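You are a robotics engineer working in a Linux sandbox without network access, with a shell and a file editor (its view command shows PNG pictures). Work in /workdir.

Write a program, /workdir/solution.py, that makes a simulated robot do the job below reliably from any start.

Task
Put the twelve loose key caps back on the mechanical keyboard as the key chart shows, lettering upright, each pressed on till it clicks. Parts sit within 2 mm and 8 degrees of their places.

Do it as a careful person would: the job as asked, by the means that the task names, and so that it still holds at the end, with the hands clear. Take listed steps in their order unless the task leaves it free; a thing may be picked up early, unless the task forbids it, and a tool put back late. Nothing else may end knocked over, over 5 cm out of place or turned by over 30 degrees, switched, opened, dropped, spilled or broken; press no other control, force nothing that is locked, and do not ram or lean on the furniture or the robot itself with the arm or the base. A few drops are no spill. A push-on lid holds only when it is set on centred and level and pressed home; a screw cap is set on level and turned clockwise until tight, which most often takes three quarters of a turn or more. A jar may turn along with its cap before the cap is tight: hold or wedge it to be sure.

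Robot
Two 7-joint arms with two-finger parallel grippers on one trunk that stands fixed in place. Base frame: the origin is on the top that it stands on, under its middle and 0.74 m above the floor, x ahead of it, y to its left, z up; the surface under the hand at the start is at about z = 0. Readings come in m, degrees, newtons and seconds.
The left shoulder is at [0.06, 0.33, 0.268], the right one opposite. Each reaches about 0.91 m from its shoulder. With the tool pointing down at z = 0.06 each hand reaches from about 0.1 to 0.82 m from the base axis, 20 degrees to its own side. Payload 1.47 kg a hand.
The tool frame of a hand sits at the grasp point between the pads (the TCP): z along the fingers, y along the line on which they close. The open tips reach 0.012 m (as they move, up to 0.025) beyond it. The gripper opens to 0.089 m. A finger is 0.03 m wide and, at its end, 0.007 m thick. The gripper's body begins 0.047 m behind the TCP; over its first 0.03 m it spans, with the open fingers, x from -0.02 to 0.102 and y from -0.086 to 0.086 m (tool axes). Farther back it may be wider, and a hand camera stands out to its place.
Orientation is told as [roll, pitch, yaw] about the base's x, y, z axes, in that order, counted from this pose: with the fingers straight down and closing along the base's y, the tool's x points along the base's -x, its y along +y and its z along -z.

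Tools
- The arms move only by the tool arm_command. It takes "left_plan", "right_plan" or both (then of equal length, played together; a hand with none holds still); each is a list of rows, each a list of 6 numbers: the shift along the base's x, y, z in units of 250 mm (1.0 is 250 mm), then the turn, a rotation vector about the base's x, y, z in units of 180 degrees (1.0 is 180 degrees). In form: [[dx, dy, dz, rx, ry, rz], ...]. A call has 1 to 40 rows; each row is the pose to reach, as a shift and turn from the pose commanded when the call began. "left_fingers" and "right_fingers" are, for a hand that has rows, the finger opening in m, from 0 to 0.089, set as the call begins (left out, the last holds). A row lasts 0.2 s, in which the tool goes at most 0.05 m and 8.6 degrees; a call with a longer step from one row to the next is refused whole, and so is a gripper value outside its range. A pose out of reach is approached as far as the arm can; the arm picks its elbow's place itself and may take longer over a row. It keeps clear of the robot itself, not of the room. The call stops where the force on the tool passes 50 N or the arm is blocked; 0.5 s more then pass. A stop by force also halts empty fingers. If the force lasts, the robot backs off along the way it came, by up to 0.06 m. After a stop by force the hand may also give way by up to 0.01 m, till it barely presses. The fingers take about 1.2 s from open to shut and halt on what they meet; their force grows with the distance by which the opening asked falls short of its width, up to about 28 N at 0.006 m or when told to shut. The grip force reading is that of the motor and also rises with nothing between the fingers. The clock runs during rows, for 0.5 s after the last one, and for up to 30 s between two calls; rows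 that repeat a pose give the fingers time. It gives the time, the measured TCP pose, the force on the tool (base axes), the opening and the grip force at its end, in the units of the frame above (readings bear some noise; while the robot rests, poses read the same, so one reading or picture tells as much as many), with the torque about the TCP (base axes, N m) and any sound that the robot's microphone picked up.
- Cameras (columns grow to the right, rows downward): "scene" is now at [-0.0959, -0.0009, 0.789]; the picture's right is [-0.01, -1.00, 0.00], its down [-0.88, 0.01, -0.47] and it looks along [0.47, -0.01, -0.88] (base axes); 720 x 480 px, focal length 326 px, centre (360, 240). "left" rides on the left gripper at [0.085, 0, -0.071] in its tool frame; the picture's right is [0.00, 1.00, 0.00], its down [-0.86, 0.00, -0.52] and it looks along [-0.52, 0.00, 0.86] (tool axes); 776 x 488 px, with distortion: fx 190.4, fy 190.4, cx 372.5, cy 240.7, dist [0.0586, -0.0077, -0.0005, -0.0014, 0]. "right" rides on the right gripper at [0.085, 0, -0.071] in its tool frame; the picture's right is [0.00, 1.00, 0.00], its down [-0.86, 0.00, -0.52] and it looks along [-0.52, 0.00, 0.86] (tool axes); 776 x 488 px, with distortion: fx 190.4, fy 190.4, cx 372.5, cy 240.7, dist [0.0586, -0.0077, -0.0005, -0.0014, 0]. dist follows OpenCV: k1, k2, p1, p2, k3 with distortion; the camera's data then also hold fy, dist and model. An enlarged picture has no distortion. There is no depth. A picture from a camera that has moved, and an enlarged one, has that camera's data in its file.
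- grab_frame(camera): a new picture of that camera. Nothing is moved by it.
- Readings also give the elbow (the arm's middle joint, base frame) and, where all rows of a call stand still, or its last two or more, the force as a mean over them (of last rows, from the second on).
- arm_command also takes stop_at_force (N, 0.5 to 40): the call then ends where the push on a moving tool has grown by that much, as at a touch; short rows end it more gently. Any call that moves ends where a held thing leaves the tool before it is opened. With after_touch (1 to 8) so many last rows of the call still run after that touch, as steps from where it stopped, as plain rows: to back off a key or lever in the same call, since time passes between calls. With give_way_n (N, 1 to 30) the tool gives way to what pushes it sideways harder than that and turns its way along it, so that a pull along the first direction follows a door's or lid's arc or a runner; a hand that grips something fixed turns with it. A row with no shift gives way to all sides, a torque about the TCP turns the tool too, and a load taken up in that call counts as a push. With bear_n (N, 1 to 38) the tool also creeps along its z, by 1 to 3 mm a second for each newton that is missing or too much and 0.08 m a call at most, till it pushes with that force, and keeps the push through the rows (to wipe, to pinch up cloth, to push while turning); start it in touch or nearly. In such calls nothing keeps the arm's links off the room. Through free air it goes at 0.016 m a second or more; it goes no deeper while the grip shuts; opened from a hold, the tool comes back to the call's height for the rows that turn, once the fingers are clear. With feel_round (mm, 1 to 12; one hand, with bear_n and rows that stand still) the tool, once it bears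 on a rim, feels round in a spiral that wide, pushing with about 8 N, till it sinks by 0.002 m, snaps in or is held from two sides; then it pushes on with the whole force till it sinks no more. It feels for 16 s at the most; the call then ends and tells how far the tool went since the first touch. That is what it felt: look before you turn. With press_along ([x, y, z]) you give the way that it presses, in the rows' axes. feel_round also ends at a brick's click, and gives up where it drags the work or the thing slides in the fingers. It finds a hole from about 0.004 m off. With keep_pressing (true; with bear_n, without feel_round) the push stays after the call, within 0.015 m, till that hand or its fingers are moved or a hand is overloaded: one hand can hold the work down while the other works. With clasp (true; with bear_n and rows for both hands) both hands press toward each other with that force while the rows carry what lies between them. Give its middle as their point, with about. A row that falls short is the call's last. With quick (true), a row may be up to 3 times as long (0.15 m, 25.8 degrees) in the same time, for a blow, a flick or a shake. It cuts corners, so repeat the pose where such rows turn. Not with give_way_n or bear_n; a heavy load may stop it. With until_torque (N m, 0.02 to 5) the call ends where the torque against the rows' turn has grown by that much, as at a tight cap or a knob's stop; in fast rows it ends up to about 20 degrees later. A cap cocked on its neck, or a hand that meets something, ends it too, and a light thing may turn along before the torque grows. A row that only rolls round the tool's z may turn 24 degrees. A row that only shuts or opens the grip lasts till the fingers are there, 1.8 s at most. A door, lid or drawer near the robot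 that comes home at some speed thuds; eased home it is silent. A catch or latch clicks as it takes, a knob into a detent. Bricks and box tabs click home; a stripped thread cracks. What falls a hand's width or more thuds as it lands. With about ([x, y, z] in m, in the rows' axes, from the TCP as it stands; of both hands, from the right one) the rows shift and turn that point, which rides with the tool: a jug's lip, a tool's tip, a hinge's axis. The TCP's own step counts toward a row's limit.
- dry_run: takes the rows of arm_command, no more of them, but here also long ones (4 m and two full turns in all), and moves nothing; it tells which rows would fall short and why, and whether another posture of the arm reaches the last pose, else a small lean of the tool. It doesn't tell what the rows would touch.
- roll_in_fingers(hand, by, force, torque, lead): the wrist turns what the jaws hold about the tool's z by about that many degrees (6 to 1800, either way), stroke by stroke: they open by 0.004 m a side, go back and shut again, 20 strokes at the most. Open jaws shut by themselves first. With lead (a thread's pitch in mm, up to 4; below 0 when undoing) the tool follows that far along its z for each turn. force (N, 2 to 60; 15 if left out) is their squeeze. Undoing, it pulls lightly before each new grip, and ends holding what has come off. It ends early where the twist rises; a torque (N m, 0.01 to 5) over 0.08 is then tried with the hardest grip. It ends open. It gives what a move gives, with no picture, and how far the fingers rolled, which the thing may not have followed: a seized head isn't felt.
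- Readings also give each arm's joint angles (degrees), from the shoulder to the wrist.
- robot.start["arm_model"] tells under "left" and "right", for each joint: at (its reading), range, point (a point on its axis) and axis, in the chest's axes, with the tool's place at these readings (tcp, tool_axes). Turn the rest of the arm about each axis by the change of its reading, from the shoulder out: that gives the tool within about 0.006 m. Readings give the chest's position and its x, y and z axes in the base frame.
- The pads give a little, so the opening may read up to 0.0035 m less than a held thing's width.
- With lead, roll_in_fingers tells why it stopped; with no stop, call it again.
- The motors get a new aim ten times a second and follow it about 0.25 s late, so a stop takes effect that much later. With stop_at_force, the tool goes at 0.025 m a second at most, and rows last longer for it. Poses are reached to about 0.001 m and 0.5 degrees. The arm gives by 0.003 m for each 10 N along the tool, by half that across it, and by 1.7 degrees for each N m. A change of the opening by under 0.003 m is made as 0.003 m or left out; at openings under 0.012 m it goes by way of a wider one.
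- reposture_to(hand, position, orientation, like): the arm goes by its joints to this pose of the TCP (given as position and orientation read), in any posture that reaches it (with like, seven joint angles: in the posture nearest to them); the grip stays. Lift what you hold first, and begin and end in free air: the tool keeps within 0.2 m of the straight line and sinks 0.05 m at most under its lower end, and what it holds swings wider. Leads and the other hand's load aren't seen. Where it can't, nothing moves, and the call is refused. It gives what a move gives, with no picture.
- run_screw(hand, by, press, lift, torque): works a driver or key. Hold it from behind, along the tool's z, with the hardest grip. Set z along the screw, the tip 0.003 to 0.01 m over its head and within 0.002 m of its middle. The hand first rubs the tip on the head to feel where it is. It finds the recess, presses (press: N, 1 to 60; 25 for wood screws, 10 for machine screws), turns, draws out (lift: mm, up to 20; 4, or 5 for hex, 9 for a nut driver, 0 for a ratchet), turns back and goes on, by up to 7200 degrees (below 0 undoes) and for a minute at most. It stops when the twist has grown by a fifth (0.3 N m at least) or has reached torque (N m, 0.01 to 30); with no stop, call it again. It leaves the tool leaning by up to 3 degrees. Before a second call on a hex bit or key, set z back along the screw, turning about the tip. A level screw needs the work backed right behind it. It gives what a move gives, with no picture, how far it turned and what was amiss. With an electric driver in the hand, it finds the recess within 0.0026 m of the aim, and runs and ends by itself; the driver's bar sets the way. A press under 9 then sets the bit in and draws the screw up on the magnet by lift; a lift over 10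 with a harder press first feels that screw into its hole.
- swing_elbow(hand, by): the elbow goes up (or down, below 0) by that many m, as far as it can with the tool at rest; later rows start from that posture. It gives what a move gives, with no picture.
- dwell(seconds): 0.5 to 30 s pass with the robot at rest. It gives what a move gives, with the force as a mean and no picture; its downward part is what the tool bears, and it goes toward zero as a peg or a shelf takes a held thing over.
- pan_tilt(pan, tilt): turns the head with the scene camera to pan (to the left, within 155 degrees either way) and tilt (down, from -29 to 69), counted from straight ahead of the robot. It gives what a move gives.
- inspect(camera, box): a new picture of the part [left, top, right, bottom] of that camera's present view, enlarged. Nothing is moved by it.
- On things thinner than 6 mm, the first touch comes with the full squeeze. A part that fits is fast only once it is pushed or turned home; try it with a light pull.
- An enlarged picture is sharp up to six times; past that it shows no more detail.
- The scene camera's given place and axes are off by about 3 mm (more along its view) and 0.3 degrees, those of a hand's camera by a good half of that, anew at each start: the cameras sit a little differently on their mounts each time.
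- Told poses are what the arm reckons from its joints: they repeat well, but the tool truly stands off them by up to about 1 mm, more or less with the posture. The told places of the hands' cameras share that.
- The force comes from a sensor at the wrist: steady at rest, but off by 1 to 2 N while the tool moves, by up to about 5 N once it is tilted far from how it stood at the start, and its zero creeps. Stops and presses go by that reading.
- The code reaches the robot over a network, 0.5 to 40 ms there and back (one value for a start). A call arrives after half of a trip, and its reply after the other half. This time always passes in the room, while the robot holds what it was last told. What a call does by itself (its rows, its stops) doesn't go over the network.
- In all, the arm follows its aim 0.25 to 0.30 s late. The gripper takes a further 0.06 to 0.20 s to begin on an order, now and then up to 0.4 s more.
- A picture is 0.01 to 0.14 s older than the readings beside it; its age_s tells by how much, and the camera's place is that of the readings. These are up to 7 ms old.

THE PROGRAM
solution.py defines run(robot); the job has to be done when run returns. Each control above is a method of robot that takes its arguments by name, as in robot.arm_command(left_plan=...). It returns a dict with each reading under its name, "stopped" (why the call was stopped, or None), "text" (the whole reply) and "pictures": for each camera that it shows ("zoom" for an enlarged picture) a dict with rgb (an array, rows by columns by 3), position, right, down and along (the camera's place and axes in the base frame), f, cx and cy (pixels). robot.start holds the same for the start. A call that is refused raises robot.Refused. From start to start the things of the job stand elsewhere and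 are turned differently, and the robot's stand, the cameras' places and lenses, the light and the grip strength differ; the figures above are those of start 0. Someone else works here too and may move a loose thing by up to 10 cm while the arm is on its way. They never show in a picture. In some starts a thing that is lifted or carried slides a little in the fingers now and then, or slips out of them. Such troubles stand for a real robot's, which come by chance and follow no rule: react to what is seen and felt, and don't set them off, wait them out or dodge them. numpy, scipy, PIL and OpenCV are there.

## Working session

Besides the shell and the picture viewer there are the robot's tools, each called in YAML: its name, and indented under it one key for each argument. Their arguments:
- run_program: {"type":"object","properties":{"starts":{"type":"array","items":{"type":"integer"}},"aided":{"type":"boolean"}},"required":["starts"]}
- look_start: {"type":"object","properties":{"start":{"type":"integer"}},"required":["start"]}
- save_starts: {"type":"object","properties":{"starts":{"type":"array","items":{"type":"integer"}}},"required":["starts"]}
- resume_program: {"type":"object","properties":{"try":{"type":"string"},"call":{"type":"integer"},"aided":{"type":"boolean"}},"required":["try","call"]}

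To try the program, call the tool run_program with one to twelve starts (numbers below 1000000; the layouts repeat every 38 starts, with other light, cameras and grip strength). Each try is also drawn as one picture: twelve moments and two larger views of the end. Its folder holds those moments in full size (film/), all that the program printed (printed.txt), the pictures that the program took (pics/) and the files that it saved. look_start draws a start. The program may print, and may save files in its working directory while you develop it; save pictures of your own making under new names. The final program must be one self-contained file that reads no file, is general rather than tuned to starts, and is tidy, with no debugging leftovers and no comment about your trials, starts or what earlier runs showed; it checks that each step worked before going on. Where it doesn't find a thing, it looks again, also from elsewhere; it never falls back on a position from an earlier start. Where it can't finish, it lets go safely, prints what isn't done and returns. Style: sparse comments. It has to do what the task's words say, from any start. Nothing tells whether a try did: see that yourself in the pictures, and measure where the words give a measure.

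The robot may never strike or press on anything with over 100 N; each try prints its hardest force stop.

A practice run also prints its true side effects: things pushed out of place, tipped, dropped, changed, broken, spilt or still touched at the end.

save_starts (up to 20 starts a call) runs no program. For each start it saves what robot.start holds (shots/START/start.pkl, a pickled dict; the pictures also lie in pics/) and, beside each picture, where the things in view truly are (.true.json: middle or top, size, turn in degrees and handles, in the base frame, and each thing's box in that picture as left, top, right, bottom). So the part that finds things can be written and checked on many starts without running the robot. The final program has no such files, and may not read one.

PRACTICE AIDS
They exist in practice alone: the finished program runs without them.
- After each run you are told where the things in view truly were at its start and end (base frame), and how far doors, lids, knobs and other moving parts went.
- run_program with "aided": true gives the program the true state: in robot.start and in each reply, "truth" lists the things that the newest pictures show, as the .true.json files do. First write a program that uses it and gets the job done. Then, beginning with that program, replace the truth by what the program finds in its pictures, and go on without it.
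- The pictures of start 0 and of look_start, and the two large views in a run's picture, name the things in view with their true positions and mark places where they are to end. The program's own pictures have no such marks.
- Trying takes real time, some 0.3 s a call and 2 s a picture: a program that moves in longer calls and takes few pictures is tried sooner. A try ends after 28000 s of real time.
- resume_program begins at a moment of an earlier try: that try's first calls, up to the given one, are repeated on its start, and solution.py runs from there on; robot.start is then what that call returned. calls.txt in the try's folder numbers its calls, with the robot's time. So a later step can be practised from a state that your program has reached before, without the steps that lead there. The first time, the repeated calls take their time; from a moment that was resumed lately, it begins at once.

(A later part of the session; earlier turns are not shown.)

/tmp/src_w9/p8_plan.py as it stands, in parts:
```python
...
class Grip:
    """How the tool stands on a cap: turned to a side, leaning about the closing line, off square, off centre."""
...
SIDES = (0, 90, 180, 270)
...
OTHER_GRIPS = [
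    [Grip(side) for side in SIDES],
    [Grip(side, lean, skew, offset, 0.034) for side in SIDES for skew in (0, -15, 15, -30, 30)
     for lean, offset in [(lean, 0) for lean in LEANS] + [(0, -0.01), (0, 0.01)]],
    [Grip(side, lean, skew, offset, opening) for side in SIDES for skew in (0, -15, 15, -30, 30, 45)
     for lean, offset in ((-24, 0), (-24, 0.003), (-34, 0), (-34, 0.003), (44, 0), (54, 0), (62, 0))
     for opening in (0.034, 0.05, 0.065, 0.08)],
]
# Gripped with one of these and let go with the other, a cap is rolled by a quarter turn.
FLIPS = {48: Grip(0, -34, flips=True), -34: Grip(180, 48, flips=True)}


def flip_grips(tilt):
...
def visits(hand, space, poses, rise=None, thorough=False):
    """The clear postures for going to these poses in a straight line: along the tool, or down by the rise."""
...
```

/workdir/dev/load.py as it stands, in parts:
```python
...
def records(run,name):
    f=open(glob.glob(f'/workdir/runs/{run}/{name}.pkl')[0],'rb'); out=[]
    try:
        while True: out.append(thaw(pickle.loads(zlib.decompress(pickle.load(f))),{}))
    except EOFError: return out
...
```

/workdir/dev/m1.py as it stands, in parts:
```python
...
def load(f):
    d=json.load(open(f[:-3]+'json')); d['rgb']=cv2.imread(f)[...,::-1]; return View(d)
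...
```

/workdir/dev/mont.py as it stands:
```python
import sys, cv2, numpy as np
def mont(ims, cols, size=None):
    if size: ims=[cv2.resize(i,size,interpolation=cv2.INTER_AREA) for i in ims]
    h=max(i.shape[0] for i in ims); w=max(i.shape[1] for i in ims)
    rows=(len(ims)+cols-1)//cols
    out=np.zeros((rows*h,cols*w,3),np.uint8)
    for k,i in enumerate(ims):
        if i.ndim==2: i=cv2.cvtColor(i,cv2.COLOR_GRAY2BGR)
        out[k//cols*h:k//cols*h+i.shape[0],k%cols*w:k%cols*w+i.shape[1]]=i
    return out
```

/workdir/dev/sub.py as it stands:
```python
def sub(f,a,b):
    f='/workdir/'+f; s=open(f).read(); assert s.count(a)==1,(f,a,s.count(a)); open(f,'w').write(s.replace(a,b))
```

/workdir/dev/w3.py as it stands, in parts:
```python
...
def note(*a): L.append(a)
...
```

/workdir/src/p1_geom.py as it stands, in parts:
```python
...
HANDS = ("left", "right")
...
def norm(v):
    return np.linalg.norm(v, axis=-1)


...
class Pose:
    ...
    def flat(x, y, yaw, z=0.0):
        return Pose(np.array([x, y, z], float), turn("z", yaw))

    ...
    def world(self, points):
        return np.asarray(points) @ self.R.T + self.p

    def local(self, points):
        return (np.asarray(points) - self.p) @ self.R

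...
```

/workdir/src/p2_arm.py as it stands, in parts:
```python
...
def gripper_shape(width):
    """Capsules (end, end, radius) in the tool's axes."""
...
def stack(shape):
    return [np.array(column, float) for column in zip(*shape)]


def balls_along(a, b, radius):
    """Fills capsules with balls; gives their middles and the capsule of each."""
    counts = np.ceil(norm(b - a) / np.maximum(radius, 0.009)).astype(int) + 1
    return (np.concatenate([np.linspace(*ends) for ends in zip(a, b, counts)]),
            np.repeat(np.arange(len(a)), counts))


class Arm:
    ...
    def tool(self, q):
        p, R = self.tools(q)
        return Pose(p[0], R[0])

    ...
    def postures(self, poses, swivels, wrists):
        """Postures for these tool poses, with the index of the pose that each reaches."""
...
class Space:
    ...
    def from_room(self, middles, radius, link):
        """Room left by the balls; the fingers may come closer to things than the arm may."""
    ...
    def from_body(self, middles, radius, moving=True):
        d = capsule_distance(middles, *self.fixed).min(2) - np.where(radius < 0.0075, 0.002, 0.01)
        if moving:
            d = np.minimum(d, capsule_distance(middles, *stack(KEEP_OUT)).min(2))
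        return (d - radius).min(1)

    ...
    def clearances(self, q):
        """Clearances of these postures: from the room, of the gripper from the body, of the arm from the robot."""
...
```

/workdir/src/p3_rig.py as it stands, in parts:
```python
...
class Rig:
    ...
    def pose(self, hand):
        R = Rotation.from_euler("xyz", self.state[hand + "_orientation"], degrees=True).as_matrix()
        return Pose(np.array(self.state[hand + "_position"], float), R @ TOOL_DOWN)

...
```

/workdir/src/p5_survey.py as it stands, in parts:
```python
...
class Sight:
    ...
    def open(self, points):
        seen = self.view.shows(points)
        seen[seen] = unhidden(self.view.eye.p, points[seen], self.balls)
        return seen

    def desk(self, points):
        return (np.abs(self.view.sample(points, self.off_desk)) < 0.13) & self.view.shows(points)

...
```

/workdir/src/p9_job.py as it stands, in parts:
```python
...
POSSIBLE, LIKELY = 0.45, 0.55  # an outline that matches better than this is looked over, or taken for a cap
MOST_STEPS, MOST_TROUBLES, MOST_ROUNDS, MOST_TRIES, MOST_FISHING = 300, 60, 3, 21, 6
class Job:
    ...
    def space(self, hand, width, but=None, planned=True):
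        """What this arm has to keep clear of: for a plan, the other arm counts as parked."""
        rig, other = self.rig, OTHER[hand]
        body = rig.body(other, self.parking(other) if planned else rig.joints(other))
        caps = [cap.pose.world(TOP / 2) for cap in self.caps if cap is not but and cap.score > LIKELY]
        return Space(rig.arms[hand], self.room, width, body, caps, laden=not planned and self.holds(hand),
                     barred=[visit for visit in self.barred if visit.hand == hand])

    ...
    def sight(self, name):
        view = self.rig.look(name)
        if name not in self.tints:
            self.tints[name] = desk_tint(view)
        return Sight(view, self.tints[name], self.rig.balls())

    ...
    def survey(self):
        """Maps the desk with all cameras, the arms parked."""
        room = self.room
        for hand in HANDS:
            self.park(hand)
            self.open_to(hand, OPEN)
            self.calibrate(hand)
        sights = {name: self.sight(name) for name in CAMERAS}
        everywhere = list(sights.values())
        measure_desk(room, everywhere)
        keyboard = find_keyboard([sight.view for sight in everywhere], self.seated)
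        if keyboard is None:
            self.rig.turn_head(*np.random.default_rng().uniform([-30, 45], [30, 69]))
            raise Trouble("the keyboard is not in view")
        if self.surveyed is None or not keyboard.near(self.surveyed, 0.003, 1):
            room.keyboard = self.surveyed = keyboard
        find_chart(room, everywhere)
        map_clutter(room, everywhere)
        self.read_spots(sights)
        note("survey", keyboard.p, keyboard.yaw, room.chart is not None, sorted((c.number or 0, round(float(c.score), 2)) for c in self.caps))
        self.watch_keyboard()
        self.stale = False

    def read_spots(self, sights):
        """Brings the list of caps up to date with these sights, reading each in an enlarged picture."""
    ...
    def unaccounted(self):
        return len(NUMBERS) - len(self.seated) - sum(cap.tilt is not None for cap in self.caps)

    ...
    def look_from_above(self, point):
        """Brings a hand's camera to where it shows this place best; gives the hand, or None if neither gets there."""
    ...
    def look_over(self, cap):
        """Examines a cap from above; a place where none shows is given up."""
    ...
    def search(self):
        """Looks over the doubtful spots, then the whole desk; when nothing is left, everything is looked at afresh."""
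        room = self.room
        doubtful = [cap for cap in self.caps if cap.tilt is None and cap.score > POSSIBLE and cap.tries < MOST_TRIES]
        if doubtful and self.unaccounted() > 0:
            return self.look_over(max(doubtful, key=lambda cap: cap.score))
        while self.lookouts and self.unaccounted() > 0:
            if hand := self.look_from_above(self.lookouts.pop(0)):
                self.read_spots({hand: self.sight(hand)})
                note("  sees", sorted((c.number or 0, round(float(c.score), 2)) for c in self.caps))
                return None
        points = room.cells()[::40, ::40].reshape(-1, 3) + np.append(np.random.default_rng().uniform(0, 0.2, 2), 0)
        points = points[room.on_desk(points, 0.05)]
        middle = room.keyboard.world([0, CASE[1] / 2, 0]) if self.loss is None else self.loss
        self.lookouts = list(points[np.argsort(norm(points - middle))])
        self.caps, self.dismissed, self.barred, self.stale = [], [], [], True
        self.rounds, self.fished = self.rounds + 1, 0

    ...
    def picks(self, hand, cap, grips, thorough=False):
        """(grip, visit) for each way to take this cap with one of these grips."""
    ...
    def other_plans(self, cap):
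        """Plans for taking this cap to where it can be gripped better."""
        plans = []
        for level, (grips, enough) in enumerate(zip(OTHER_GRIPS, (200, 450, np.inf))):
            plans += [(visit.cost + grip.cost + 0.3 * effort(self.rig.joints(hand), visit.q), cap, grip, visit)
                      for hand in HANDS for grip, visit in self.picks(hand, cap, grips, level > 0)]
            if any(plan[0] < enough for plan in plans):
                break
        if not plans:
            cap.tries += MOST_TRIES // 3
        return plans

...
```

```bash
cd /workdir && python3 - <<'EOF'
exec(open('dev/sub.py').read())
sub('src/p8_plan.py','''     for opening in (0.034, 0.05, 0.065, 0.08)],
]''','''     for opening in (0.034, 0.05, 0.065, 0.08)],
    [Grip(side, lean, skew, offset, opening) for side in SIDES for skew in (0, -15, 15, -30, 30, 45)
     for lean, offset in ((-12, 0.008), (-12, 0.013), (-18, 0.005), (-18, 0.009), (-24, 0.006), (44, 0.003),
                          (44, 0.006), (54, 0.003), (54, 0.006))
     for opening in (0.034, 0.05)],
]''')
sub('src/p9_job.py','(200, 450, np.inf)','(200, 450, 900, np.inf)')
sub('src/p9_job.py','''        room = self.room
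        doubtful = [cap for cap in self.caps if cap.tilt is None and cap.score > POSSIBLE and cap.tries < MOST_TRIES]
        if doubtful and self.unaccounted() > 0:
            return self.look_over(max(doubtful, key=lambda cap: cap.score))
        while self.lookouts and self.unaccounted() > 0:
            if hand := self.look_from_above(self.lookouts.pop(0)):
                self.read_spots({hand: self.sight(hand)})
                note("  sees", sorted((c.number or 0, round(float(c.score), 2)) for c in self.caps))
                return None
        points =''','''        doubtful = [cap for cap in self.caps if cap.tilt is None and cap.score > POSSIBLE and cap.tries < MOST_TRIES]
        if self.unaccounted() <= 0 or not (doubtful or self.lookouts):
            self.start_over()
        elif doubtful:
            self.look_over(max(doubtful, key=lambda cap: cap.score))
        elif hand := self.look_from_above(self.lookouts.pop(0)):
            self.read_spots({hand: self.sight(hand)})
            note("  sees", sorted((c.number or 0, round(float(c.score), 2)) for c in self.caps))

    def start_over(self):
        """Forgets the loose caps and lays out places to look from, nearest to the last loss first."""
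        room = self.room
        points =''')
sub('src/p9_job.py','''"""Looks over the doubtful spots, then the whole desk; when nothing is left, everything is looked at afresh."""''','''"""Looks over the doubtful spots, then the whole desk."""''')
EOF
sh build.sh; timeout 550 python3 dev/v5.py 0 1 0 | head -40; grep -n "def search" -A26 src/p9_job.py
```

```text
2098 lines
keyboard [0.18 0.05 0.  ]
left 0.0 0 [0.133 0.33 ] 18 l (180, 62, 0, 0, 0.08) 567 route 2 look left t 1 0.3 0
left 0.0 30 [0.123 0.366] 3 l (0, 62, 45, 0, 0.08) 1024 route 2 look left t 1 0.3 0
left 0.0 60 [0.096 0.393] NONE look left t 1 0.5
left 0.0 90 [0.06  0.403] 5 l (90, 54, 45, 0.006, 0.034) 1042 route 3 look left t 1 0.3 1
left 0.0 120 [0.024 0.393] 26 l (0, 62, 0, 0, 0.08) 598 route 5 look left t 1 0.3 1
left 0.0 150 [-0.003  0.366] NONE look left t 1 0.3
left 0.0 180 [-0.013  0.33 ] NONE look None t 1 0.3
left 0.0 210 [-0.003  0.294] NONE look left t 1 0.4
left 0.0 240 [0.023 0.267] 2 l (0, 54, 45, 0, 0.08) 1315 route 8 look right t 1 0.3 4
left 0.0 270 [0.06  0.257] 24 l (90, -34, -15, 0.003, 0.05) 656 route 2 look left t 1 0.4 0
left 0.0 300 [0.096 0.267] NONE look right t 1 0.4
left 0.0 330 [0.123 0.294] NONE look left t 1 0.4
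mast 0.0 0 [0.055 0.   ] NONE look left t 1 0.5
mast 0.0 30 [0.048 0.027] NONE look right t 1 0.5
mast 0.0 60 [0.028 0.048] NONE look right t 1 0.4
mast 0.0 90 [0.    0.055] 18 r (90, -12, 15, 0.013, 0.034) 788 route 2 look right t 1 0.4 1
mast 0.0 120 [-0.027  0.048] NONE look left t 1 0.4
mast 0.0 150 [-0.048  0.027] NONE look right t 1 0.3
mast 0.0 180 [-0.055  0.   ] NONE look left t 1 0.4
mast 0.0 210 [-0.048 -0.028] NONE look left t 1 0.4
mast 0.0 240 [-0.028 -0.048] 10 r (0, 54, -30, 0.006, 0.05) 876 route 6 look left t 1 0.4 2
mast 0.0 270 [-0.    -0.055] 32 l (0, -12, 0, 0.013, 0.034) 778 route 3 look left t 1 0.4 1
mast 0.0 300 [ 0.028 -0.048] NONE look left t 1 0.4
mast 0.0 330 [ 0.048 -0.028] NONE look left t 1 0.4
right 0.0 0 [ 0.133 -0.33 ] 40 r (0, 62, 15, 0, 0.08) 674 route 2 look left t 1 0.2 0
right 0.0 30 [ 0.123 -0.294] 46 l (90, 54, 45, 0, 0.08) 876 route 2 look right t 1 0.3 0
right 0.0 60 [ 0.096 -0.267] 100 l (270, 54, -30, 0, 0.065) 731 route 3 look left t 1 0.3 1
right 0.0 90 [ 0.06  -0.257] 54 l (180, -34, -15, 0.003, 0.034) 654 route 5 look left t 1 0.3 1
right 0.0 120 [ 0.024 -0.267] 1 r (90, 54, -30, 0, 0.08) 1209 route 20 look left t 1 0.3 7
right 0.0 150 [-0.003 -0.294] NONE look left t 1 0.3
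right 0.0 180 [-0.013 -0.33 ] NONE look None t 1 0.2
right 0.0 210 [-0.003 -0.367] NONE look right t 1 0.2
right 0.0 240 [ 0.023 -0.393] NONE look left t 1 0.2
right 0.0 270 [ 0.06  -0.403] NONE look left t 1 0.2
right 0.0 300 [ 0.096 -0.393] NONE look right t 1 0.2
right 0.0 330 [ 0.123 -0.367] NONE look right t 1 0.2
242:    def search(self):
243-        """Looks over the doubtful spots, then the whole desk."""
244-        doubtful = [cap for cap in self.caps if cap.tilt is None and cap.score > POSSIBLE and cap.tries < MOST_TRIES]
245-        if self.unaccounted() <= 0 or not (doubtful or self.lookouts):
246-            self.start_over()
247-        elif doubtful:
248-            self.look_over(max(doubtful, key=lambda cap: cap.score))
249-        elif hand := self.look_from_above(self.lookouts.pop(0)):
250-            self.read_spots({hand: self.sight(hand)})
251-            note("  sees", sorted((c.number or 0, round(float(c.score), 2)) for c in self.caps))
252-
253-    def start_over(self):
254-        """Forgets the loose caps and lays out places to look from, nearest to the last loss first."""
255-        room = self.room
256-        points = room.cells()[::40, ::40].reshape(-1, 3) + np.append(np.random.default_rng().uniform(0, 0.2, 2), 0)
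257-        points = points[room.on_desk(points, 0.05)]
258-        middle = room.keyboard.world([0, CASE[1] / 2, 0]) if self.loss is None else self.loss
259-        self.lookouts = list(points[np.argsort(norm(points - middle))])
260-        self.caps, self.dismissed, self.barred, self.stale = [], [], [], True
261-        self.rounds, self.fished = self.rounds + 1, 0
262-
263-    # -- choosing what to do
264-
265-    def neighbours(self, number):
266-        """The sides on which a cap stands right next to this one's slot."""
267-        return [side for side in (-1, 1) if number + side in self.block_mates(number)]
268-
```

run_program:
  starts: [190,202]

```text
start 190: the program ran to its end; ended at 707 s after 629 calls; force stops 0; side effects: none; picture: runs/060_start190/film.png
truly, at the start (base frame, m): key cap middle [0.181, 0.348, 0.006], turned -142.0 degrees; key cap middle [0.151, 0.257, 0.006], turned -92.0 degrees; key cap middle [0.126, -0.268, 0.006], turned 178.0 degrees; key cap middle [0.033, -0.155, 0.006], turned -111.0 degrees; key cap middle [0.052, -0.219, 0.006], turned 22.0 degrees; key cap middle [0.29, 0.37, 0.006], turned 106.0 degrees; key cap middle [0.124, -0.208, 0.006], turned 115.0 degrees; key cap middle [0.002, 0.161, 0.006], turned -6.0 degrees; key cap middle [-0.054, 0.267, 0.006], turned -69.0 degrees; key cap middle [0.224, 0.314, 0.006], turned 15.0 degrees; key cap middle [0.284, -0.261, 0.006], turned 7.0 degrees; key cap middle [0.287, 0.03, 0.006], turned -62.0 degrees; key chart middle [0.432, 0.037, 0.089], turned -95.0 degrees; colour ink cartridge middle [0.221, 0.749, 0.11], turned -90.0 degrees; black ink cartridge middle [0.221, 0.776, 0.11], turned -90.0 degrees; inkjet printer middle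 [0.24, 0.76, 0.063], turned -90.0 degrees
truly, at the end (base frame, m): key cap middle [0.235, 0.176, 0.03], turned -90.0 degrees; key cap middle [0.144, 0.25, 0.006], turned -87.0 degrees; key cap middle [0.235, 0.138, 0.03], turned -90.0 degrees; key cap middle [0.235, 0.119, 0.03], turned -90.0 degrees; key cap middle [0.235, 0.091, 0.03], turned -90.0 degrees; key cap middle [0.235, 0.072, 0.03], turned -90.0 degrees; key cap middle [0.235, 0.053, 0.03], turned -90.0 degrees; key cap middle [0.235, 0.034, 0.03], turned -90.0 degrees; key cap middle [0.235, 0.005, 0.03], turned -90.0 degrees; key cap middle [0.235, -0.014, 0.03], turned -90.0 degrees; key cap middle [0.235, -0.033, 0.03], turned -90.0 degrees; key cap middle [0.235, -0.052, 0.03], turned -90.0 degrees
TROUBLE a cap slipped out of the fingers
TROUBLE no cap is between the fingers
Not done: F2 not on the keyboard.

start 202: the program ran to its end; ended at 660 s after 621 calls; force stops 0; side effects: none; picture: runs/060_start202/film.png
truly, at the start (base frame, m): key cap middle [0.355, 0.291, 0.006], turned 114.0 degrees; key cap middle [0.309, 0.185, 0.006], turned -86.0 degrees; key cap middle [0.22, -0.471, 0.006], turned 170.0 degrees; key cap middle [0.17, -0.303, 0.006], turned -2.0 degrees; key cap middle [0.105, -0.255, 0.006], turned 58.0 degrees; key cap middle [0.43, 0.188, 0.006], turned 123.0 degrees; key cap middle [0.231, -0.302, 0.006], turned -135.0 degrees; key cap middle [0.113, -0.092, 0.006], turned -161.0 degrees; key cap middle [-0.032, 0.274, 0.006], turned -86.0 degrees; key cap middle [0.288, 0.235, 0.006], turned -146.0 degrees; key cap middle [0.313, -0.364, 0.006], turned -25.0 degrees; key cap middle [0.281, -0.308, 0.006], turned 147.0 degrees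; key chart middle [0.475, -0.125, 0.089], turned -96.0 degrees; mechanical keyboard middle [0.23, -0.05, 0.018], turned -90.0 degrees
truly, at the end (base frame, m): key cap middle [0.284, 0.076, 0.03], turned -90.0 degrees; key cap middle [0.284, 0.057, 0.03], turned -90.0 degrees; key cap middle [0.284, 0.038, 0.03], turned -90.0 degrees; key cap middle [0.284, 0.019, 0.03], turned -90.0 degrees; key cap middle [0.284, -0.01, 0.03], turned -90.0 degrees; key cap middle [0.284, -0.029, 0.03], turned -90.0 degrees; key cap middle [0.284, -0.048, 0.03], turned -90.0 degrees; key cap middle [0.284, -0.067, 0.03], turned -90.0 degrees; key cap middle [0.284, -0.096, 0.03], turned -90.0 degrees; key cap middle [0.284, -0.115, 0.03], turned -90.0 degrees; key cap middle [0.284, -0.134, 0.03], turned -90.0 degrees; key cap middle [0.284, -0.153, 0.03], turned -90.0 degrees
All twelve caps are on.
```

```bash
cd /workdir && grep -v "^     " runs/060_start190/notes.txt | grep -n -i -E "F2 |TROUBLE|DROP|lookout|survey|outline|sees|F9 |gripped" | head -80; tail -40 runs/060_start190/notes.txt
```

```text
8:survey [0.1784 0.0478 0.    ] -89.8675 True [(0, 0.22), (0, 0.61), (1, 1.0), (2, 0.98), (3, 0.98), (4, 0.97), (5, 0.98), (6, 1.0), (7, 0.99), (8, 0.97), (9, 1.0), (10, 0.99), (11, 0.99), (12, 0.96)]
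13:  gripped 0.016 27.6 [ 0.4 -0.3  0.4] False
27:  gripped 0.0156 27.3 [-0.4 -0.  -0.1] False
39:  gripped 0.0156 27.6 [ 0.6 -0.3  0.5] False
42:  DROP at [0.3224 0.3336 0.1143] stopped (left hand): the held thing left the tool; the commanded pose is now the measured one None
43:TROUBLE a cap slipped out of the fingers
48:survey [0.1788 0.0478 0.    ] -89.8228 True [(0, 0.22), (0, 0.6), (1, 1.0), (2, 0.99), (3, 0.98), (4, 0.97), (5, 0.98), (6, 1.0), (7, 0.99), (8, 0.97), (9, 1.0), (10, 0.99)]
53:  gripped 0.0156 27.7 [-0.2 -0.2  0.1] False
67:  gripped 0.016 27.9 [-0.1  0.5  0.3] False
80:  gripped 0.0156 27.9 [0.1 0.3 0.2] False
89:  gripped 0.0156 28.1 [0.1 0.3 0.1] False
101:  gripped 0.016 28.3 [ 0.4 -0.1  0.1] False
110:  gripped 0.0156 28.1 [ 0.3  0.1 -0.3] False
122:  gripped 0.0164 28.0 [ 0.3 -0.2  0.8] False
131:  gripped 0.0156 27.9 [ 0.1 -0.  -0.1] False
143:  gripped 0.0168 28.5 [-0.4 -0.2 -0.3] False
152:  gripped 0.0156 28.4 [ 0.  -0.1  0. ] False
161:F9 0 [-0.0489  0.2656  0.    ] -69 90 -12 0 0 0.034 False left [-116.  -31.  -75.  159.  143.  -49. -135.] 131
164:  gripped 0.016 28.2 [0.3 0.6 0.8] False
172:F9 0 [0.26 0.32 0.  ] 90 180 0 0 -0.005 0.03 False right [ 73.  51.   0.  67.   0.  62. -17.] 0
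176:  gripped 0.0156 27.9 [-0.1  0.3  0.6] False
188:  gripped 0.0164 27.7 [ 0.2 -0.1 -0. ] False
197:  gripped 0.016 27.8 [-0.1  0.   0.1] False
206:F2 0 [0.1479 0.2542 0.    ] -92 90 62 30 0 0.034 False left [ -59.   23.   47.  150.    4.   74. -160.] 47
210:  gripped 0.0 22.2 [ 0.3 -0.   0. ] False
211:TROUBLE no cap is between the fingers
216:survey [0.1781 0.0481 0.    ] -89.7006 True [(0, 0.22), (1, 1.0), (2, 0.99)]
221:  gripped 0.0172 27.9 [ 0.6  0.3 -0.1] False
231:  gripped 0.0156 27.8 [-0.1  0.1  0.5] False
243:survey [0.1784 0.0479 0.    ] -89.8467 True [(0, 0.27), (2, 0.98)]
247:survey [0.1784 0.0479 0.    ] -89.8493 True [(2, 0.98)]
252:survey [0.1784 0.0479 0.    ] -89.8454 True [(2, 0.98)]
  gripped 0.0172 27.9 [ 0.6  0.3 -0.1] False
  in hand 1 0.943 p [10.7 -0.  30.2] r 0.2 w 0.0172
@ 560 t 643.9
  travel left 1 1 off 0.6 t 645.7
  put down [0.26 0.29 0.  ] -120.0 [ 0.6  0.1 -0.3]
@ 567 t 654.4
F1 0 [0.26 0.29 0.  ] -120 0 0 0 0.0 0.03 False right [ 52.  49.  29.  76. -25.  61.  25.] 0
  travel left 1 1 off 0.1 t 657.5
  travel right 2 2 off 0.8 t 661.6
  examine 1 0.984 0.100 [0.7 1.2 0. ] 0.3
  gripped 0.0156 27.8 [-0.1  0.1  0.5] False
  in hand 1 0.977 p [ 0.2 -0.1 31. ] r -0.4 w 0.0156
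@ 583 t 675.1
  travel right 2 2 off 0.3 t 677.4
  row [1] [ 0.2 -0.4  0. ] -0.8 -89.83
  in hand 1 0.976 p [ 0.2 -0.1 31. ] r -0.1 w 0.0156
  seat 1 nb [] rubbed 0 nudge [0. 0.] True
     False [0.2 0.1 8.8] [0. 0. 0.] 0.0156
     False [ 0.3 -0.   7.1] [ 0.   0.  -0.1] 0.0156
     False [0.4 0.4 6.1] [ 0.1 -0.1 -0.1] 0.0156
     False [-0.8  0.1  4. ] [0.1 0.  0. ] 0.0156
     False [-0.1  0.6  3.2] [-0.7  1.2  0.6] 0.0156
     False [-0.1  0.7  2.9] [-0.8  2.2  3.1] 0.0156
     True [0.2 0.3 0.6] [-0.3  2.4  1.6] 0.0156
  on slot 1 0.975 [-0.5 -0.2  0. ] 0.1
@ 600 t 690.2
@ 600 t 690.2
  travel right 2 2 off 0.8 t 694.6
  keyboard 0.81 [184.1  47.9] -90.1 0.82 [175.5  46.3] -89.8 0.84 [178.4  51. ] -89.8
survey [0.1784 0.0479 0.    ] -89.8467 True [(0, 0.27), (2, 0.98)]
@ 612 t 696.0
@ 612 t 696.0
  keyboard 0.81 [184.1  47.9] -90.1 0.82 [175.5  46.3] -89.8 0.84 [178.4  51.1] -89.8
survey [0.1784 0.0479 0.    ] -89.8493 True [(2, 0.98)]
@ 620 t 696.0
@ 620 t 696.0
  mount left [ 86.2243   0.7447 -71.4495] 0.9375
  keyboard 0.81 [184.1  47.9] -90.1 0.82 [175.6  46.1] -89.8 0.84 [178.4  51.1] -89.8
survey [0.1784 0.0479 0.    ] -89.8454 True [(2, 0.98)]
@ 628 t 696.0
```

View /workdir/runs/060_start190/film.png

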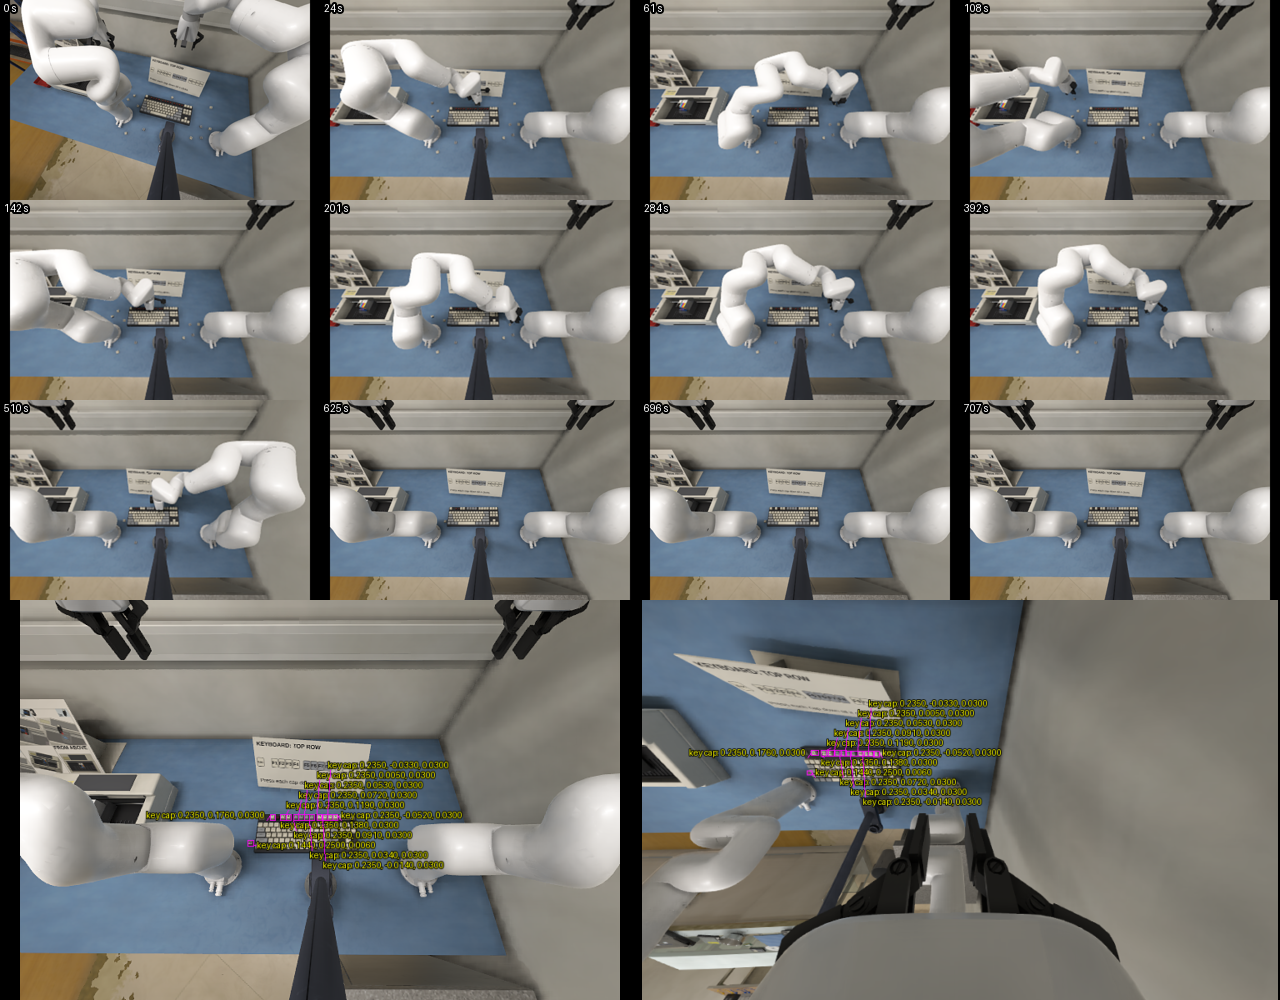

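```bash
cd /workdir && sed -n 203,222p runs/060_start190/notes.txt; sed -n 1,60p dev/v1.py; cat dev/harness.py; cat dev/load.py
```

```text
  travel left 1 1 off 0.4 t 390.4
  examine 5 0.982 0.082 [ 1.1 -0.7  0. ] 0.3
  gripped 0.0156 28.4 [ 0.  -0.1  0. ] False
  in hand 5 0.962 p [-4.8 -0.3 30.5] r 0.0 w 0.0156
@ 371 t 397.9
  travel left 1 1 off 0.4 t 401.9
  row [1, 2, 5] [-0.  -0.8  0. ] -0.8 -89.83
  in hand 5 0.974 p [-5.  -0.3 30.5] r -0.1 w 0.0156
  seat 5 nb [1] rubbed 0 nudge [0. 0.] True
     False [0.3 0.  8.1] [0. 0. 0.] 0.0156
     False [0.2 0.1 7.2] [ 0.   0.  -0.2] 0.0156
     False [ 0.4 -0.2  6. ] [ 0.1 -0.2 -0.4] 0.0156
     False [ 0.5 -0.2  4.2] [0.1 0.7 0.6] 0.0156
     False [-0.7  0.5  3.1] [0.1 2.5 0.8] 0.0156
     False [-0.2  0.6  2.8] [-1.5  5.2  6.8] 0.0156
     False [-0.2  0.6  2.8] [-2.1  6.4  9.7] 0.0156
     False [-0.2  0.7  2.8] [-1.8  3.2  5.6] 0.0156
     False [-0.2  0.7  2.8] [-3.4  5.4 11.7] 0.0156
     True [-0.7  1.2  0.5] [ 1.1 -0.2  1.7] 0.0156
  on slot 5 0.975 [-1.4 -0.5  0. ] 0.0
# offline: plan the picks of all caps near the robot's body in all layouts
exec(open('/workdir/dev/load.py').read())
os.chdir('/workdir/dev'); from lay import things
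class Fake:
    def __init__(s,st): s.start=st
def make(s):
    job=Job(Fake(pickle.load(open(f'/workdir/shots/{s}/start.pkl','rb')))); T=things(s); room=job.room
    ch=[t for t in T if t['name']=='key chart']; kb=[t for t in T if t['name']=='mechanical keyboard']
    if kb: room.keyboard=Pose.flat(*kb[0]['centre'][:2],-90)
    else: room.keyboard=Pose.flat(*json.load(open('/workdir/dev/kb.json')).get(str(s),(.28,-.4)),-90)
    if ch: room.chart=Pose.flat(*ch[0]['centre'][:2],ch[0]['yaw'])
    k=room.keyboard.p; room.desk=np.array([[k[0]-.365,k[1]-.58],[k[0]+.45,1.14]])
    room.clutter=np.maximum(box_distance(room.cells(),[k[0]-.12,k[1]+.52,-1],[k[0]+.4,k[1]+1,1]),0)
    job.parked=set(HANDS)
    for h in HANDS: job.rig.state[h+'_joint angles']=list(PARK*job.rig.arms[h].sign); job.rig.state[h+'_width']=.03
    job.caps=[Cap(Pose.flat(*t["centre"][:2],t["yaw"]),None,1,0,99) for t in T if t['name']=='key cap']
    return job
if __name__=='__main__':
  for s in map(int,sys.argv[1:]):
    job=make(s)
    for cap in job.caps:
        p=cap.pose.p[:2]; d=min(norm(p-[.06,.33]),norm(p-[.06,-.33]),norm(p)+.01)
        if d>.112: continue
        cap.number=6; cap.tries=0; t=time.time()
        try: _,g,v=job.choose() or (_ for _ in ()).throw(Trouble("none"))
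        except Trouble as e: print(s,p,e); cap.number=None; cap.tries=99; continue
        cap.number=None; cap.tries=99; t1=time.time()
        sp=job.space(v.hand,g.opening,planned=False); r=sp.route(job.rig.joints(v.hand),v.q)
        print(s,p,round(d*1000),v.hand[0],(g.side,g.lean,g.skew,g.offset,g.opening),v.q.round().astype(int),round(v.cost),'route',r and len(r),'t %.1f %.1f'%(t1-t,time.time()-t1),flush=True)


# ======== practice harness
import pickle, base64, zlib, time
np.set_printoptions(precision=4, suppress=True, linewidth=250)
CALLS = [0]; SERIAL = [0]


def note(*words):
    with open("notes.txt", "a") as f:
        print(*[np.round(w, 4) if isinstance(w, (float, np.ndarray)) else w for w in words], file=f)


class Counting:
    def __init__(self, robot):
        self._r, self.start, self.Refused = robot, robot.start, robot.Refused

    def __getattr__(self, name):
        f = getattr(self._r, name)

        def call(**k):
            r = f(**k)
            CALLS[0] += 1
            if name in ("arm_command", "reposture_to"):
                h = k.get("hand") or ("left" if "left_plan" in k else "right")
                with open("moves.txt", "a") as log:
                    print(CALLS[0], r["t"], name[:3], h[0], (np.array(k[h + "_plan"][-1][:3]) * 250).round(1) if name == "arm_command" else "", "at", np.array(r[h + "_position"]),
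                          np.array(r[h + "_orientation"]), "F", np.array(r[h + "_force"]), "w", r[h + "_width"], np.round(r[h + "_joint angles"]).astype(int), r.get("heard") or "", (r["stopped"] or "")[:200], file=log)
            if name == "grab_frame" and r.get("truth"):
                dump("truth.pkl", (CALLS[0], k["camera"], r["truth"]))
            return r
        return call


def freeze(x, memo):
    if type(x).__name__ in globals() and type(x) is globals()[type(x).__name__] and hasattr(x, "__dict__") and not isinstance(x, dict):
        if id(x) not in memo:
            memo[id(x)] = d = {"__class__": type(x).__name__}
            d.update({k: freeze(v, memo) for k, v in x.__dict__.items() if k not in ("robot", "gray", "shapes") and not (k == "rgb" and not KEEP_RGB[0])})
        return memo[id(x)]
    if type(x) is dict:
        return {k: freeze(v, memo) for k, v in x.items() if k not in ("pictures", "truth")}
    if type(x) in (list, tuple):
        return type(x)(freeze(v, memo) for v in x)
    return x


def thaw(x, memo):
    if type(x) is dict and "__class__" in x:
        if id(x) not in memo:
            memo[id(x)] = o = object.__new__(globals()[x["__class__"]])
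            o.__dict__.update({k: thaw(v, memo) for k, v in x.items() if k != "__class__"})
            if x["__class__"] == "Arm":
                o.shapes = {}
        return memo[id(x)]
    if type(x) is dict:
        return {k: thaw(v, memo) for k, v in x.items()}
    if type(x) in (list, tuple):
        return type(x)(thaw(v, memo) for v in x)
    return x


KEEP_RGB = [False]


def dump(name, x, rgb=False):
    KEEP_RGB[0] = rgb
    with open(name, "ab") as f:
        pickle.dump(zlib.compress(pickle.dumps(freeze(x, {})), 1), f)


_placed, _read_cap, _step, _reposture, _back_off = Rig.placed, read_cap, Job.step, Rig.reposture, Job.back_off


def placed(self, name, view):
    SERIAL[0] += 1
    view.serial, view.call, view.name = SERIAL[0], CALLS[0], name
    view = _placed(self, name, view)
    dump("views.pkl", view)
    return view


def read_cap(view, guess, reach=0.005):
    r = _read_cap(view, guess, reach)
    dump("reads.pkl", (view, guess, reach, r))
    return r


def step(self):
    note("@", CALLS[0], "t", self.rig.state["t"])
    dump("states.pkl", (CALLS[0], self))
    return _step(self)


def back_off(self):
    note("@", CALLS[0], "t", self.rig.state["t"], "back off")
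    dump("states.pkl", (CALLS[0], self))
    return _back_off(self)


def reposture(self, hand, q, goal=None, splits=2):
    if splits < 2:
        note("  SPLIT @", CALLS[0], splits, hand, self.joints(hand).round().tolist(), q.round().tolist())
    return _reposture(self, hand, q, goal, splits)


Rig.placed, Job.step, Rig.reposture, Job.back_off = placed, step, reposture, back_off
RESUME = None


def run(robot):
    robot = Counting(robot)
    if RESUME:
        CALLS[0], job = thaw(pickle.loads(zlib.decompress(base64.b64decode(RESUME))), {})
        job.rig.robot = robot
        Job.begin = lambda self: None
    else:
        job = Job(robot)
    (experiment if "experiment" in globals() else Job.run)(job)
import pickle,glob,json,sys,os,zlib
sys.path.insert(0,'/workdir/dev')
exec(''.join(open(p).read() for p in sorted(glob.glob('/workdir/src/p?_*.py'))))
_h=open('/workdir/dev/harness.py').read()
exec(_h[_h.index('def freeze'):_h.index('KEEP_RGB = [')])
import time
from mont import mont
np.set_printoptions(precision=4,suppress=True,linewidth=200)
def note(*a): pass
def views(run):
    out=[]
    for e in pickle.load(open(glob.glob(f'/workdir/runs/{run}*/log.pkl')[0],'rb')):
        v=View.__new__(View); v.rgb=e['rgb']; v.eye=Pose(*e['eye']); v.focal=e['focal']; v.centre=e['centre']; v.lens=e['lens']; v.size=np.array(v.rgb.shape[1::-1])
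        v.tag=e['tag']; v.hand=e['hand']; v.tool=e['tool'] and Pose(*e['tool']); v.width=e['width']; out.append(v)
    return out
def save(name,im): cv2.imwrite(name,im[...,::-1] if im.ndim==3 else im)
def pic(run,n,kind='zoom'):
    base=glob.glob(f'/workdir/runs/{run}*/pics/{n:03d}_{kind}.png')[0]
    d=json.load(open(base[:-3]+'json')); d['rgb']=cv2.imread(base)[...,::-1]
    return View(d)
def records(run,name):
    f=open(glob.glob(f'/workdir/runs/{run}/{name}.pkl')[0],'rb'); out=[]
    try:
        while True: out.append(thaw(pickle.loads(zlib.decompress(pickle.load(f))),{}))
    except EOFError: return out
_files={}
def fill(run,v):
    import at
    if run not in _files:
        calls,files=at.pics(run); _files[run]=dict(zip([int(c[0]) for c in calls][::-1],files[::-1]))
    v.file=_files[run][v.call]; v.rgb=np.ascontiguousarray(cv2.imread(v.file)[...,::-1]); return v
```

```bash
cd /workdir && grep -n -A14 "^F2 " runs/060_start190/notes.txt; cat > dev/v7.py <<'EOF'
exec(open('/workdir/dev/load.py').read())
run=sys.argv[1]; S=records(run,'states')
for n,job in S[-12:]:
    print(n,[(c.number,c.tilt,c.tries,round(float(c.score),2),c.pose.p.round(4).tolist(),round(c.pose.yaw)) for c in job.caps],len(job.barred))
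n,job=S[-1]; cap=[c for c in job.caps if c.number==2][0]
print('local',job.room.keyboard.local(cap.pose.p), 'foot',norm(cap.pose.p[:2]-[.06,.33]))
for lv,grips in enumerate(OTHER_GRIPS):
    P=[(round(v.cost+g.cost),v.hand[0],g.side,g.lean,g.skew,g.offset,g.opening) for h in HANDS for g,v in job.picks(h,cap,grips,True)]
    print(lv,len(P),sorted(P)[:8])
EOF
python3 dev/v7.py 060_start190
```

```text
284:F2 0 [0.1479 0.2542 0.    ] -92 90 62 30 0 0.034 False left [ -59.   23.   47.  150.    4.   74. -160.] 47
285-  travel right 1 2 off 0.2 t 603.8
286-  travel left 2 2 off 0.9 t 608.8
287-  examine 2 0.986 0.126 [ 2.6  2.8 -0. ] -0.3
288-  gripped 0.0 22.2 [ 0.3 -0.   0. ] False
289-TROUBLE no cap is between the fingers
290-@ 533 t 613.8 back off
291-@ 535 t 618.1
292-  travel left 2 2 off 0.4 t 623.1
293-  keyboard 0.81 [184.   48.2] -90.0 0.81 [174.9  46.8] -89.7 0.85 [178.1  51.2] -89.7
294-survey [0.1781 0.0481 0.    ] -89.7006 True [(0, 0.22), (1, 1.0), (2, 0.99)]
295-@ 547 t 625.5
296-F1 0 [ 0.1782  0.3451 -0.    ] -142 0 -34 0 0 0.034 False left [-24. -16.  -0. 165.   8.  65.   8.] 31
297-  travel left 1 1 off 2.0 t 633.7
298-  examine 1 0.974 0.100 [1.2 1.9 0. ] 0.0
535 [(1, 0, 0, 1.0, [0.1782, 0.3451, -0.0], -142), (None, None, 0, 0.22, [0.378, 0.2411, 0.0], 150), (None, None, 1, 0.6, [0.1505, 0.2569, -0.0], -92)] 1
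547 [(1, 0, 0, 1.0, [0.1782, 0.3451, -0.0], -142), (None, None, 0, 0.22, [0.378, 0.2411, 0.0], 150), (2, 0, 1, 0.99, [0.1412, 0.2472, 0.0], -88)] 1
560 [(None, None, 0, 0.22, [0.378, 0.2411, 0.0], 150), (2, 0, 8, 0.99, [0.1412, 0.2472, 0.0], -88)] 1
567 [(None, None, 0, 0.22, [0.378, 0.2411, 0.0], 150), (2, 0, 8, 0.99, [0.1412, 0.2472, 0.0], -88), (1, 0, 1, 0.7, [0.26, 0.29, 0.0], -120)] 1
583 [(None, None, 0, 0.22, [0.378, 0.2411, 0.0], 150), (2, 0, 15, 0.99, [0.1412, 0.2472, 0.0], -88)] 1
600 [(None, None, 0, 0.22, [0.378, 0.2411, 0.0], 150), (2, 0, 15, 0.99, [0.1412, 0.2472, 0.0], -88)] 1
600 [] 0
612 [(2, 0, 0, 0.98, [0.1494, 0.2474, 0.0], -87), (None, None, 0, 0.27, [0.0967, -0.018, 0.0], -180)] 0
612 [] 0
620 [(2, 0, 0, 0.98, [0.1494, 0.2474, 0.0], -88)] 0
620 [] 0
628 [(2, 0, 0, 0.98, [0.1494, 0.2474, 0.0], -88)] 0
local [-0.1981 -0.0303  0.0008] foot 0.12172041511958674
0 0 []
1 0 []
2 0 []
3 0 []
```

```bash
cd /workdir && cat > dev/v8.py <<'EOF'
exec(open('/workdir/dev/load.py').read())
run=sys.argv[1]; S=records(run,'states')
n,job=S[-1]; cap=[c for c in job.caps if c.number==2][0]
for p,yaw in (((.151,.257),-92),((.144,.25),-87)):
    cap.pose=Pose.flat(*p,yaw); print('---',p)
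    for h in HANDS:
        sp=job.space(h,.034,but=cap)
        for side in SIDES:
            for lean in (0,-12,12,-24,24,-34,34,44,54):
                g=Grip(side,lean,0,0,.034); pose=cap.pose*g.tool()
                a,b,r=stack(gripper_shape(.034)+[((0,0,-.16),(0,0,-.24),.038)]); m,o=balls_along(a,b,r); m=pose.world(m)[None]; r=r[o]
                room=sp.from_room(m,r,np.full(len(r),7))[0]; body=sp.from_body(m,r,False)[0]; keep=sp.from_body(m,r,True)[0]
                if min(room,keep)<-.006: continue
                q,i=sp.arm.postures([pose],(0,-25,25,-50,50,-75,75,-105,105),(1,-1))
                c=sp.clearances(q) if len(q) else None
                print(h,side,lean,'body dir',(-pose.R[:2,2]).round(2),'room %.1f body %.1f keep %.1f'%(room*1e3,body*1e3,keep*1e3),len(q),None if c is None else (c[:,c.min(0).argmax()]*1e3).round(1), len(visits(h,sp,[pose],thorough=True)))
EOF
python3 dev/v8.py 060_start190
```

```text
--- (0.151, 0.257)
left 0 12 body dir [-0.01 -0.21] room 7.1 body 14.5 keep -0.2 9 [ 7.1 -0.2 42.3] 5
left 0 24 body dir [-0.01 -0.41] room 4.0 body 17.5 keep 9.0 16 [ 4.   9.  66.9] 7
left 0 34 body dir [-0.02 -0.56] room -1.8 body 25.6 keep 14.2 18 [-1.8 14.2 59.8] 0
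left 90 24 body dir [ 0.41 -0.01] room -3.4 body 5.5 keep 1.6 16 [-3.4  1.6 -2.9] 0
left 90 34 body dir [ 0.56 -0.02] room -4.0 body 20.4 keep 14.8 18 [-4.  14.8  5.5] 0
left 90 44 body dir [ 0.69 -0.02] room -4.8 body 29.6 keep 17.3 12 [-4.8 17.3 73.4] 0
left 180 0 body dir [-0. -0.] room 9.8 body 12.5 keep -5.8 9 [ 9.8 -5.8  6.8] 0
left 180 -12 body dir [-0.01 -0.21] room 7.1 body 23.6 keep 7.5 9 [ 7.1  7.5 41.2] 4
left 180 -24 body dir [-0.01 -0.41] room 4.0 body 23.8 keep 13.0 17 [ 4.  13.  71.6] 4
left 270 0 body dir [-0. -0.] room -0.7 body 8.3 keep -3.4 9 [-0.7 -3.4 -2.5] 0
left 270 -12 body dir [ 0.21 -0.01] room -2.6 body 24.6 keep 10.3 8 [-2.6 10.3 40.8] 0
left 270 -24 body dir [ 0.41 -0.01] room -3.4 body 25.1 keep 14.2 16 [-3.4 14.2 77.4] 0
left 270 -34 body dir [ 0.56 -0.02] room -4.0 body 27.1 keep 15.6 18 [-4.  15.6 78.4] 0
right 0 12 body dir [-0.01 -0.21] room 7.1 body 3.2 keep -0.2 18 [ 7.1 -0.2 -4.4] 0
right 0 24 body dir [-0.01 -0.41] room 4.0 body 17.5 keep 9.0 18 [ 4.   9.  18.4] 13
right 0 34 body dir [-0.02 -0.56] room -1.8 body 25.6 keep 14.2 18 [-1.8 14.2 55.8] 0
right 90 24 body dir [ 0.41 -0.01] room -3.4 body 5.5 keep 1.6 9 [-3.4  1.6 77.4] 0
right 90 34 body dir [ 0.56 -0.02] room -4.0 body 20.4 keep 14.8 9 [ -4.   14.8 103.7] 0
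right 90 44 body dir [ 0.69 -0.02] room -4.8 body 29.6 keep 17.3 9 [-4.8 17.3  9.7] 0
right 180 0 body dir [-0. -0.] room 9.8 body 0.8 keep -5.8 9 [  9.8  -5.8 -10.7] 0
right 180 -12 body dir [-0.01 -0.21] room 7.1 body 3.2 keep 3.2 18 [ 7.1  7.5 -4.4] 0
right 180 -24 body dir [-0.01 -0.41] room 4.0 body 23.8 keep 13.0 18 [ 4.  13.  14.5] 12
right 270 0 body dir [-0. -0.] room -0.7 body 0.8 keep -3.4 9 [ -0.7  -3.4 -10.6] 0
right 270 -12 body dir [ 0.21 -0.01] room -2.6 body 24.6 keep 10.3 9 [-2.6 10.3 11. ] 0
right 270 -24 body dir [ 0.41 -0.01] room -3.4 body 25.1 keep 14.2 9 [-3.4 14.2 51.4] 0
right 270 -34 body dir [ 0.56 -0.02] room -4.0 body 27.1 keep 15.6 9 [-4.  15.6 29. ] 0
--- (0.144, 0.25)
left 0 24 body dir [ 0.02 -0.41] room 0.0 body 9.5 keep 1.4 15 [ 0.   1.4 63.2] 0
left 0 34 body dir [ 0.03 -0.56] room -3.7 body 21.7 keep 14.7 18 [-3.7 14.7 58.2] 0
left 90 12 body dir [0.21 0.01] room -4.9 body 5.9 keep -2.7 9 [-4.9 -2.7 40.3] 0
left 90 24 body dir [0.41 0.02] room -4.7 body 11.8 keep 8.2 15 [-4.7  8.2 25.1] 0
left 90 34 body dir [0.56 0.03] room -5.0 body 22.8 keep 13.2 18 [-5.  13.2 -1.3] 0
left 180 0 body dir [-0. -0.] room 2.7 body 11.6 keep 0.1 9 [2.7 0.1 6.4] 3
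left 180 -12 body dir [ 0.01 -0.21] room 0.4 body 23.8 keep 13.0 9 [ 0.5 13.  44.8] 0
left 180 -24 body dir [ 0.02 -0.41] room 0.0 body 23.7 keep 16.2 16 [ 0.  16.2 30.2] 0
left 270 -12 body dir [0.21 0.01] room -4.9 body 23.5 keep 3.8 9 [-4.9  3.8 40.3] 0
left 270 -24 body dir [0.41 0.02] room -4.7 body 23.4 keep 11.2 16 [-4.7 11.3  8.1] 0
left 270 -34 body dir [0.56 0.03] room -5.0 body 25.3 keep 13.2 18 [-5.  13.2 96.5] 0
right 0 24 body dir [ 0.02 -0.41] room 0.0 body 9.5 keep 1.4 18 [ 0.   1.4 29.2] 0
right 0 34 body dir [ 0.03 -0.56] room -3.7 body 21.7 keep 14.7 18 [-3.7 14.7 12.9] 0
right 90 12 body dir [0.21 0.01] room -4.9 body 5.9 keep -2.7 9 [-4.9 -2.7 35. ] 0
right 90 24 body dir [0.41 0.02] room -4.7 body 11.8 keep 8.2 9 [-4.7  8.2 69.5] 0
right 90 34 body dir [0.56 0.03] room -5.0 body 22.8 keep 13.2 9 [-5.  13.2 96.4] 0
right 180 -12 body dir [ 0.01 -0.21] room 0.4 body 3.7 keep 3.7 18 [ 0.4 13.  -2.3] 0
right 180 -24 body dir [ 0.02 -0.41] room 0.0 body 23.7 keep 16.2 18 [ 0.  16.2 24.9] 0
right 270 -12 body dir [0.21 0.01] room -4.9 body 23.5 keep 3.8 9 [-4.9  3.8 35. ] 0
right 270 -24 body dir [0.41 0.02] room -4.7 body 23.4 keep 11.2 9 [-4.7 11.2 71.5] 0
right 270 -34 body dir [0.56 0.03] room -5.0 body 25.3 keep 13.2 9 [-5.  13.2 72.7] 0
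```

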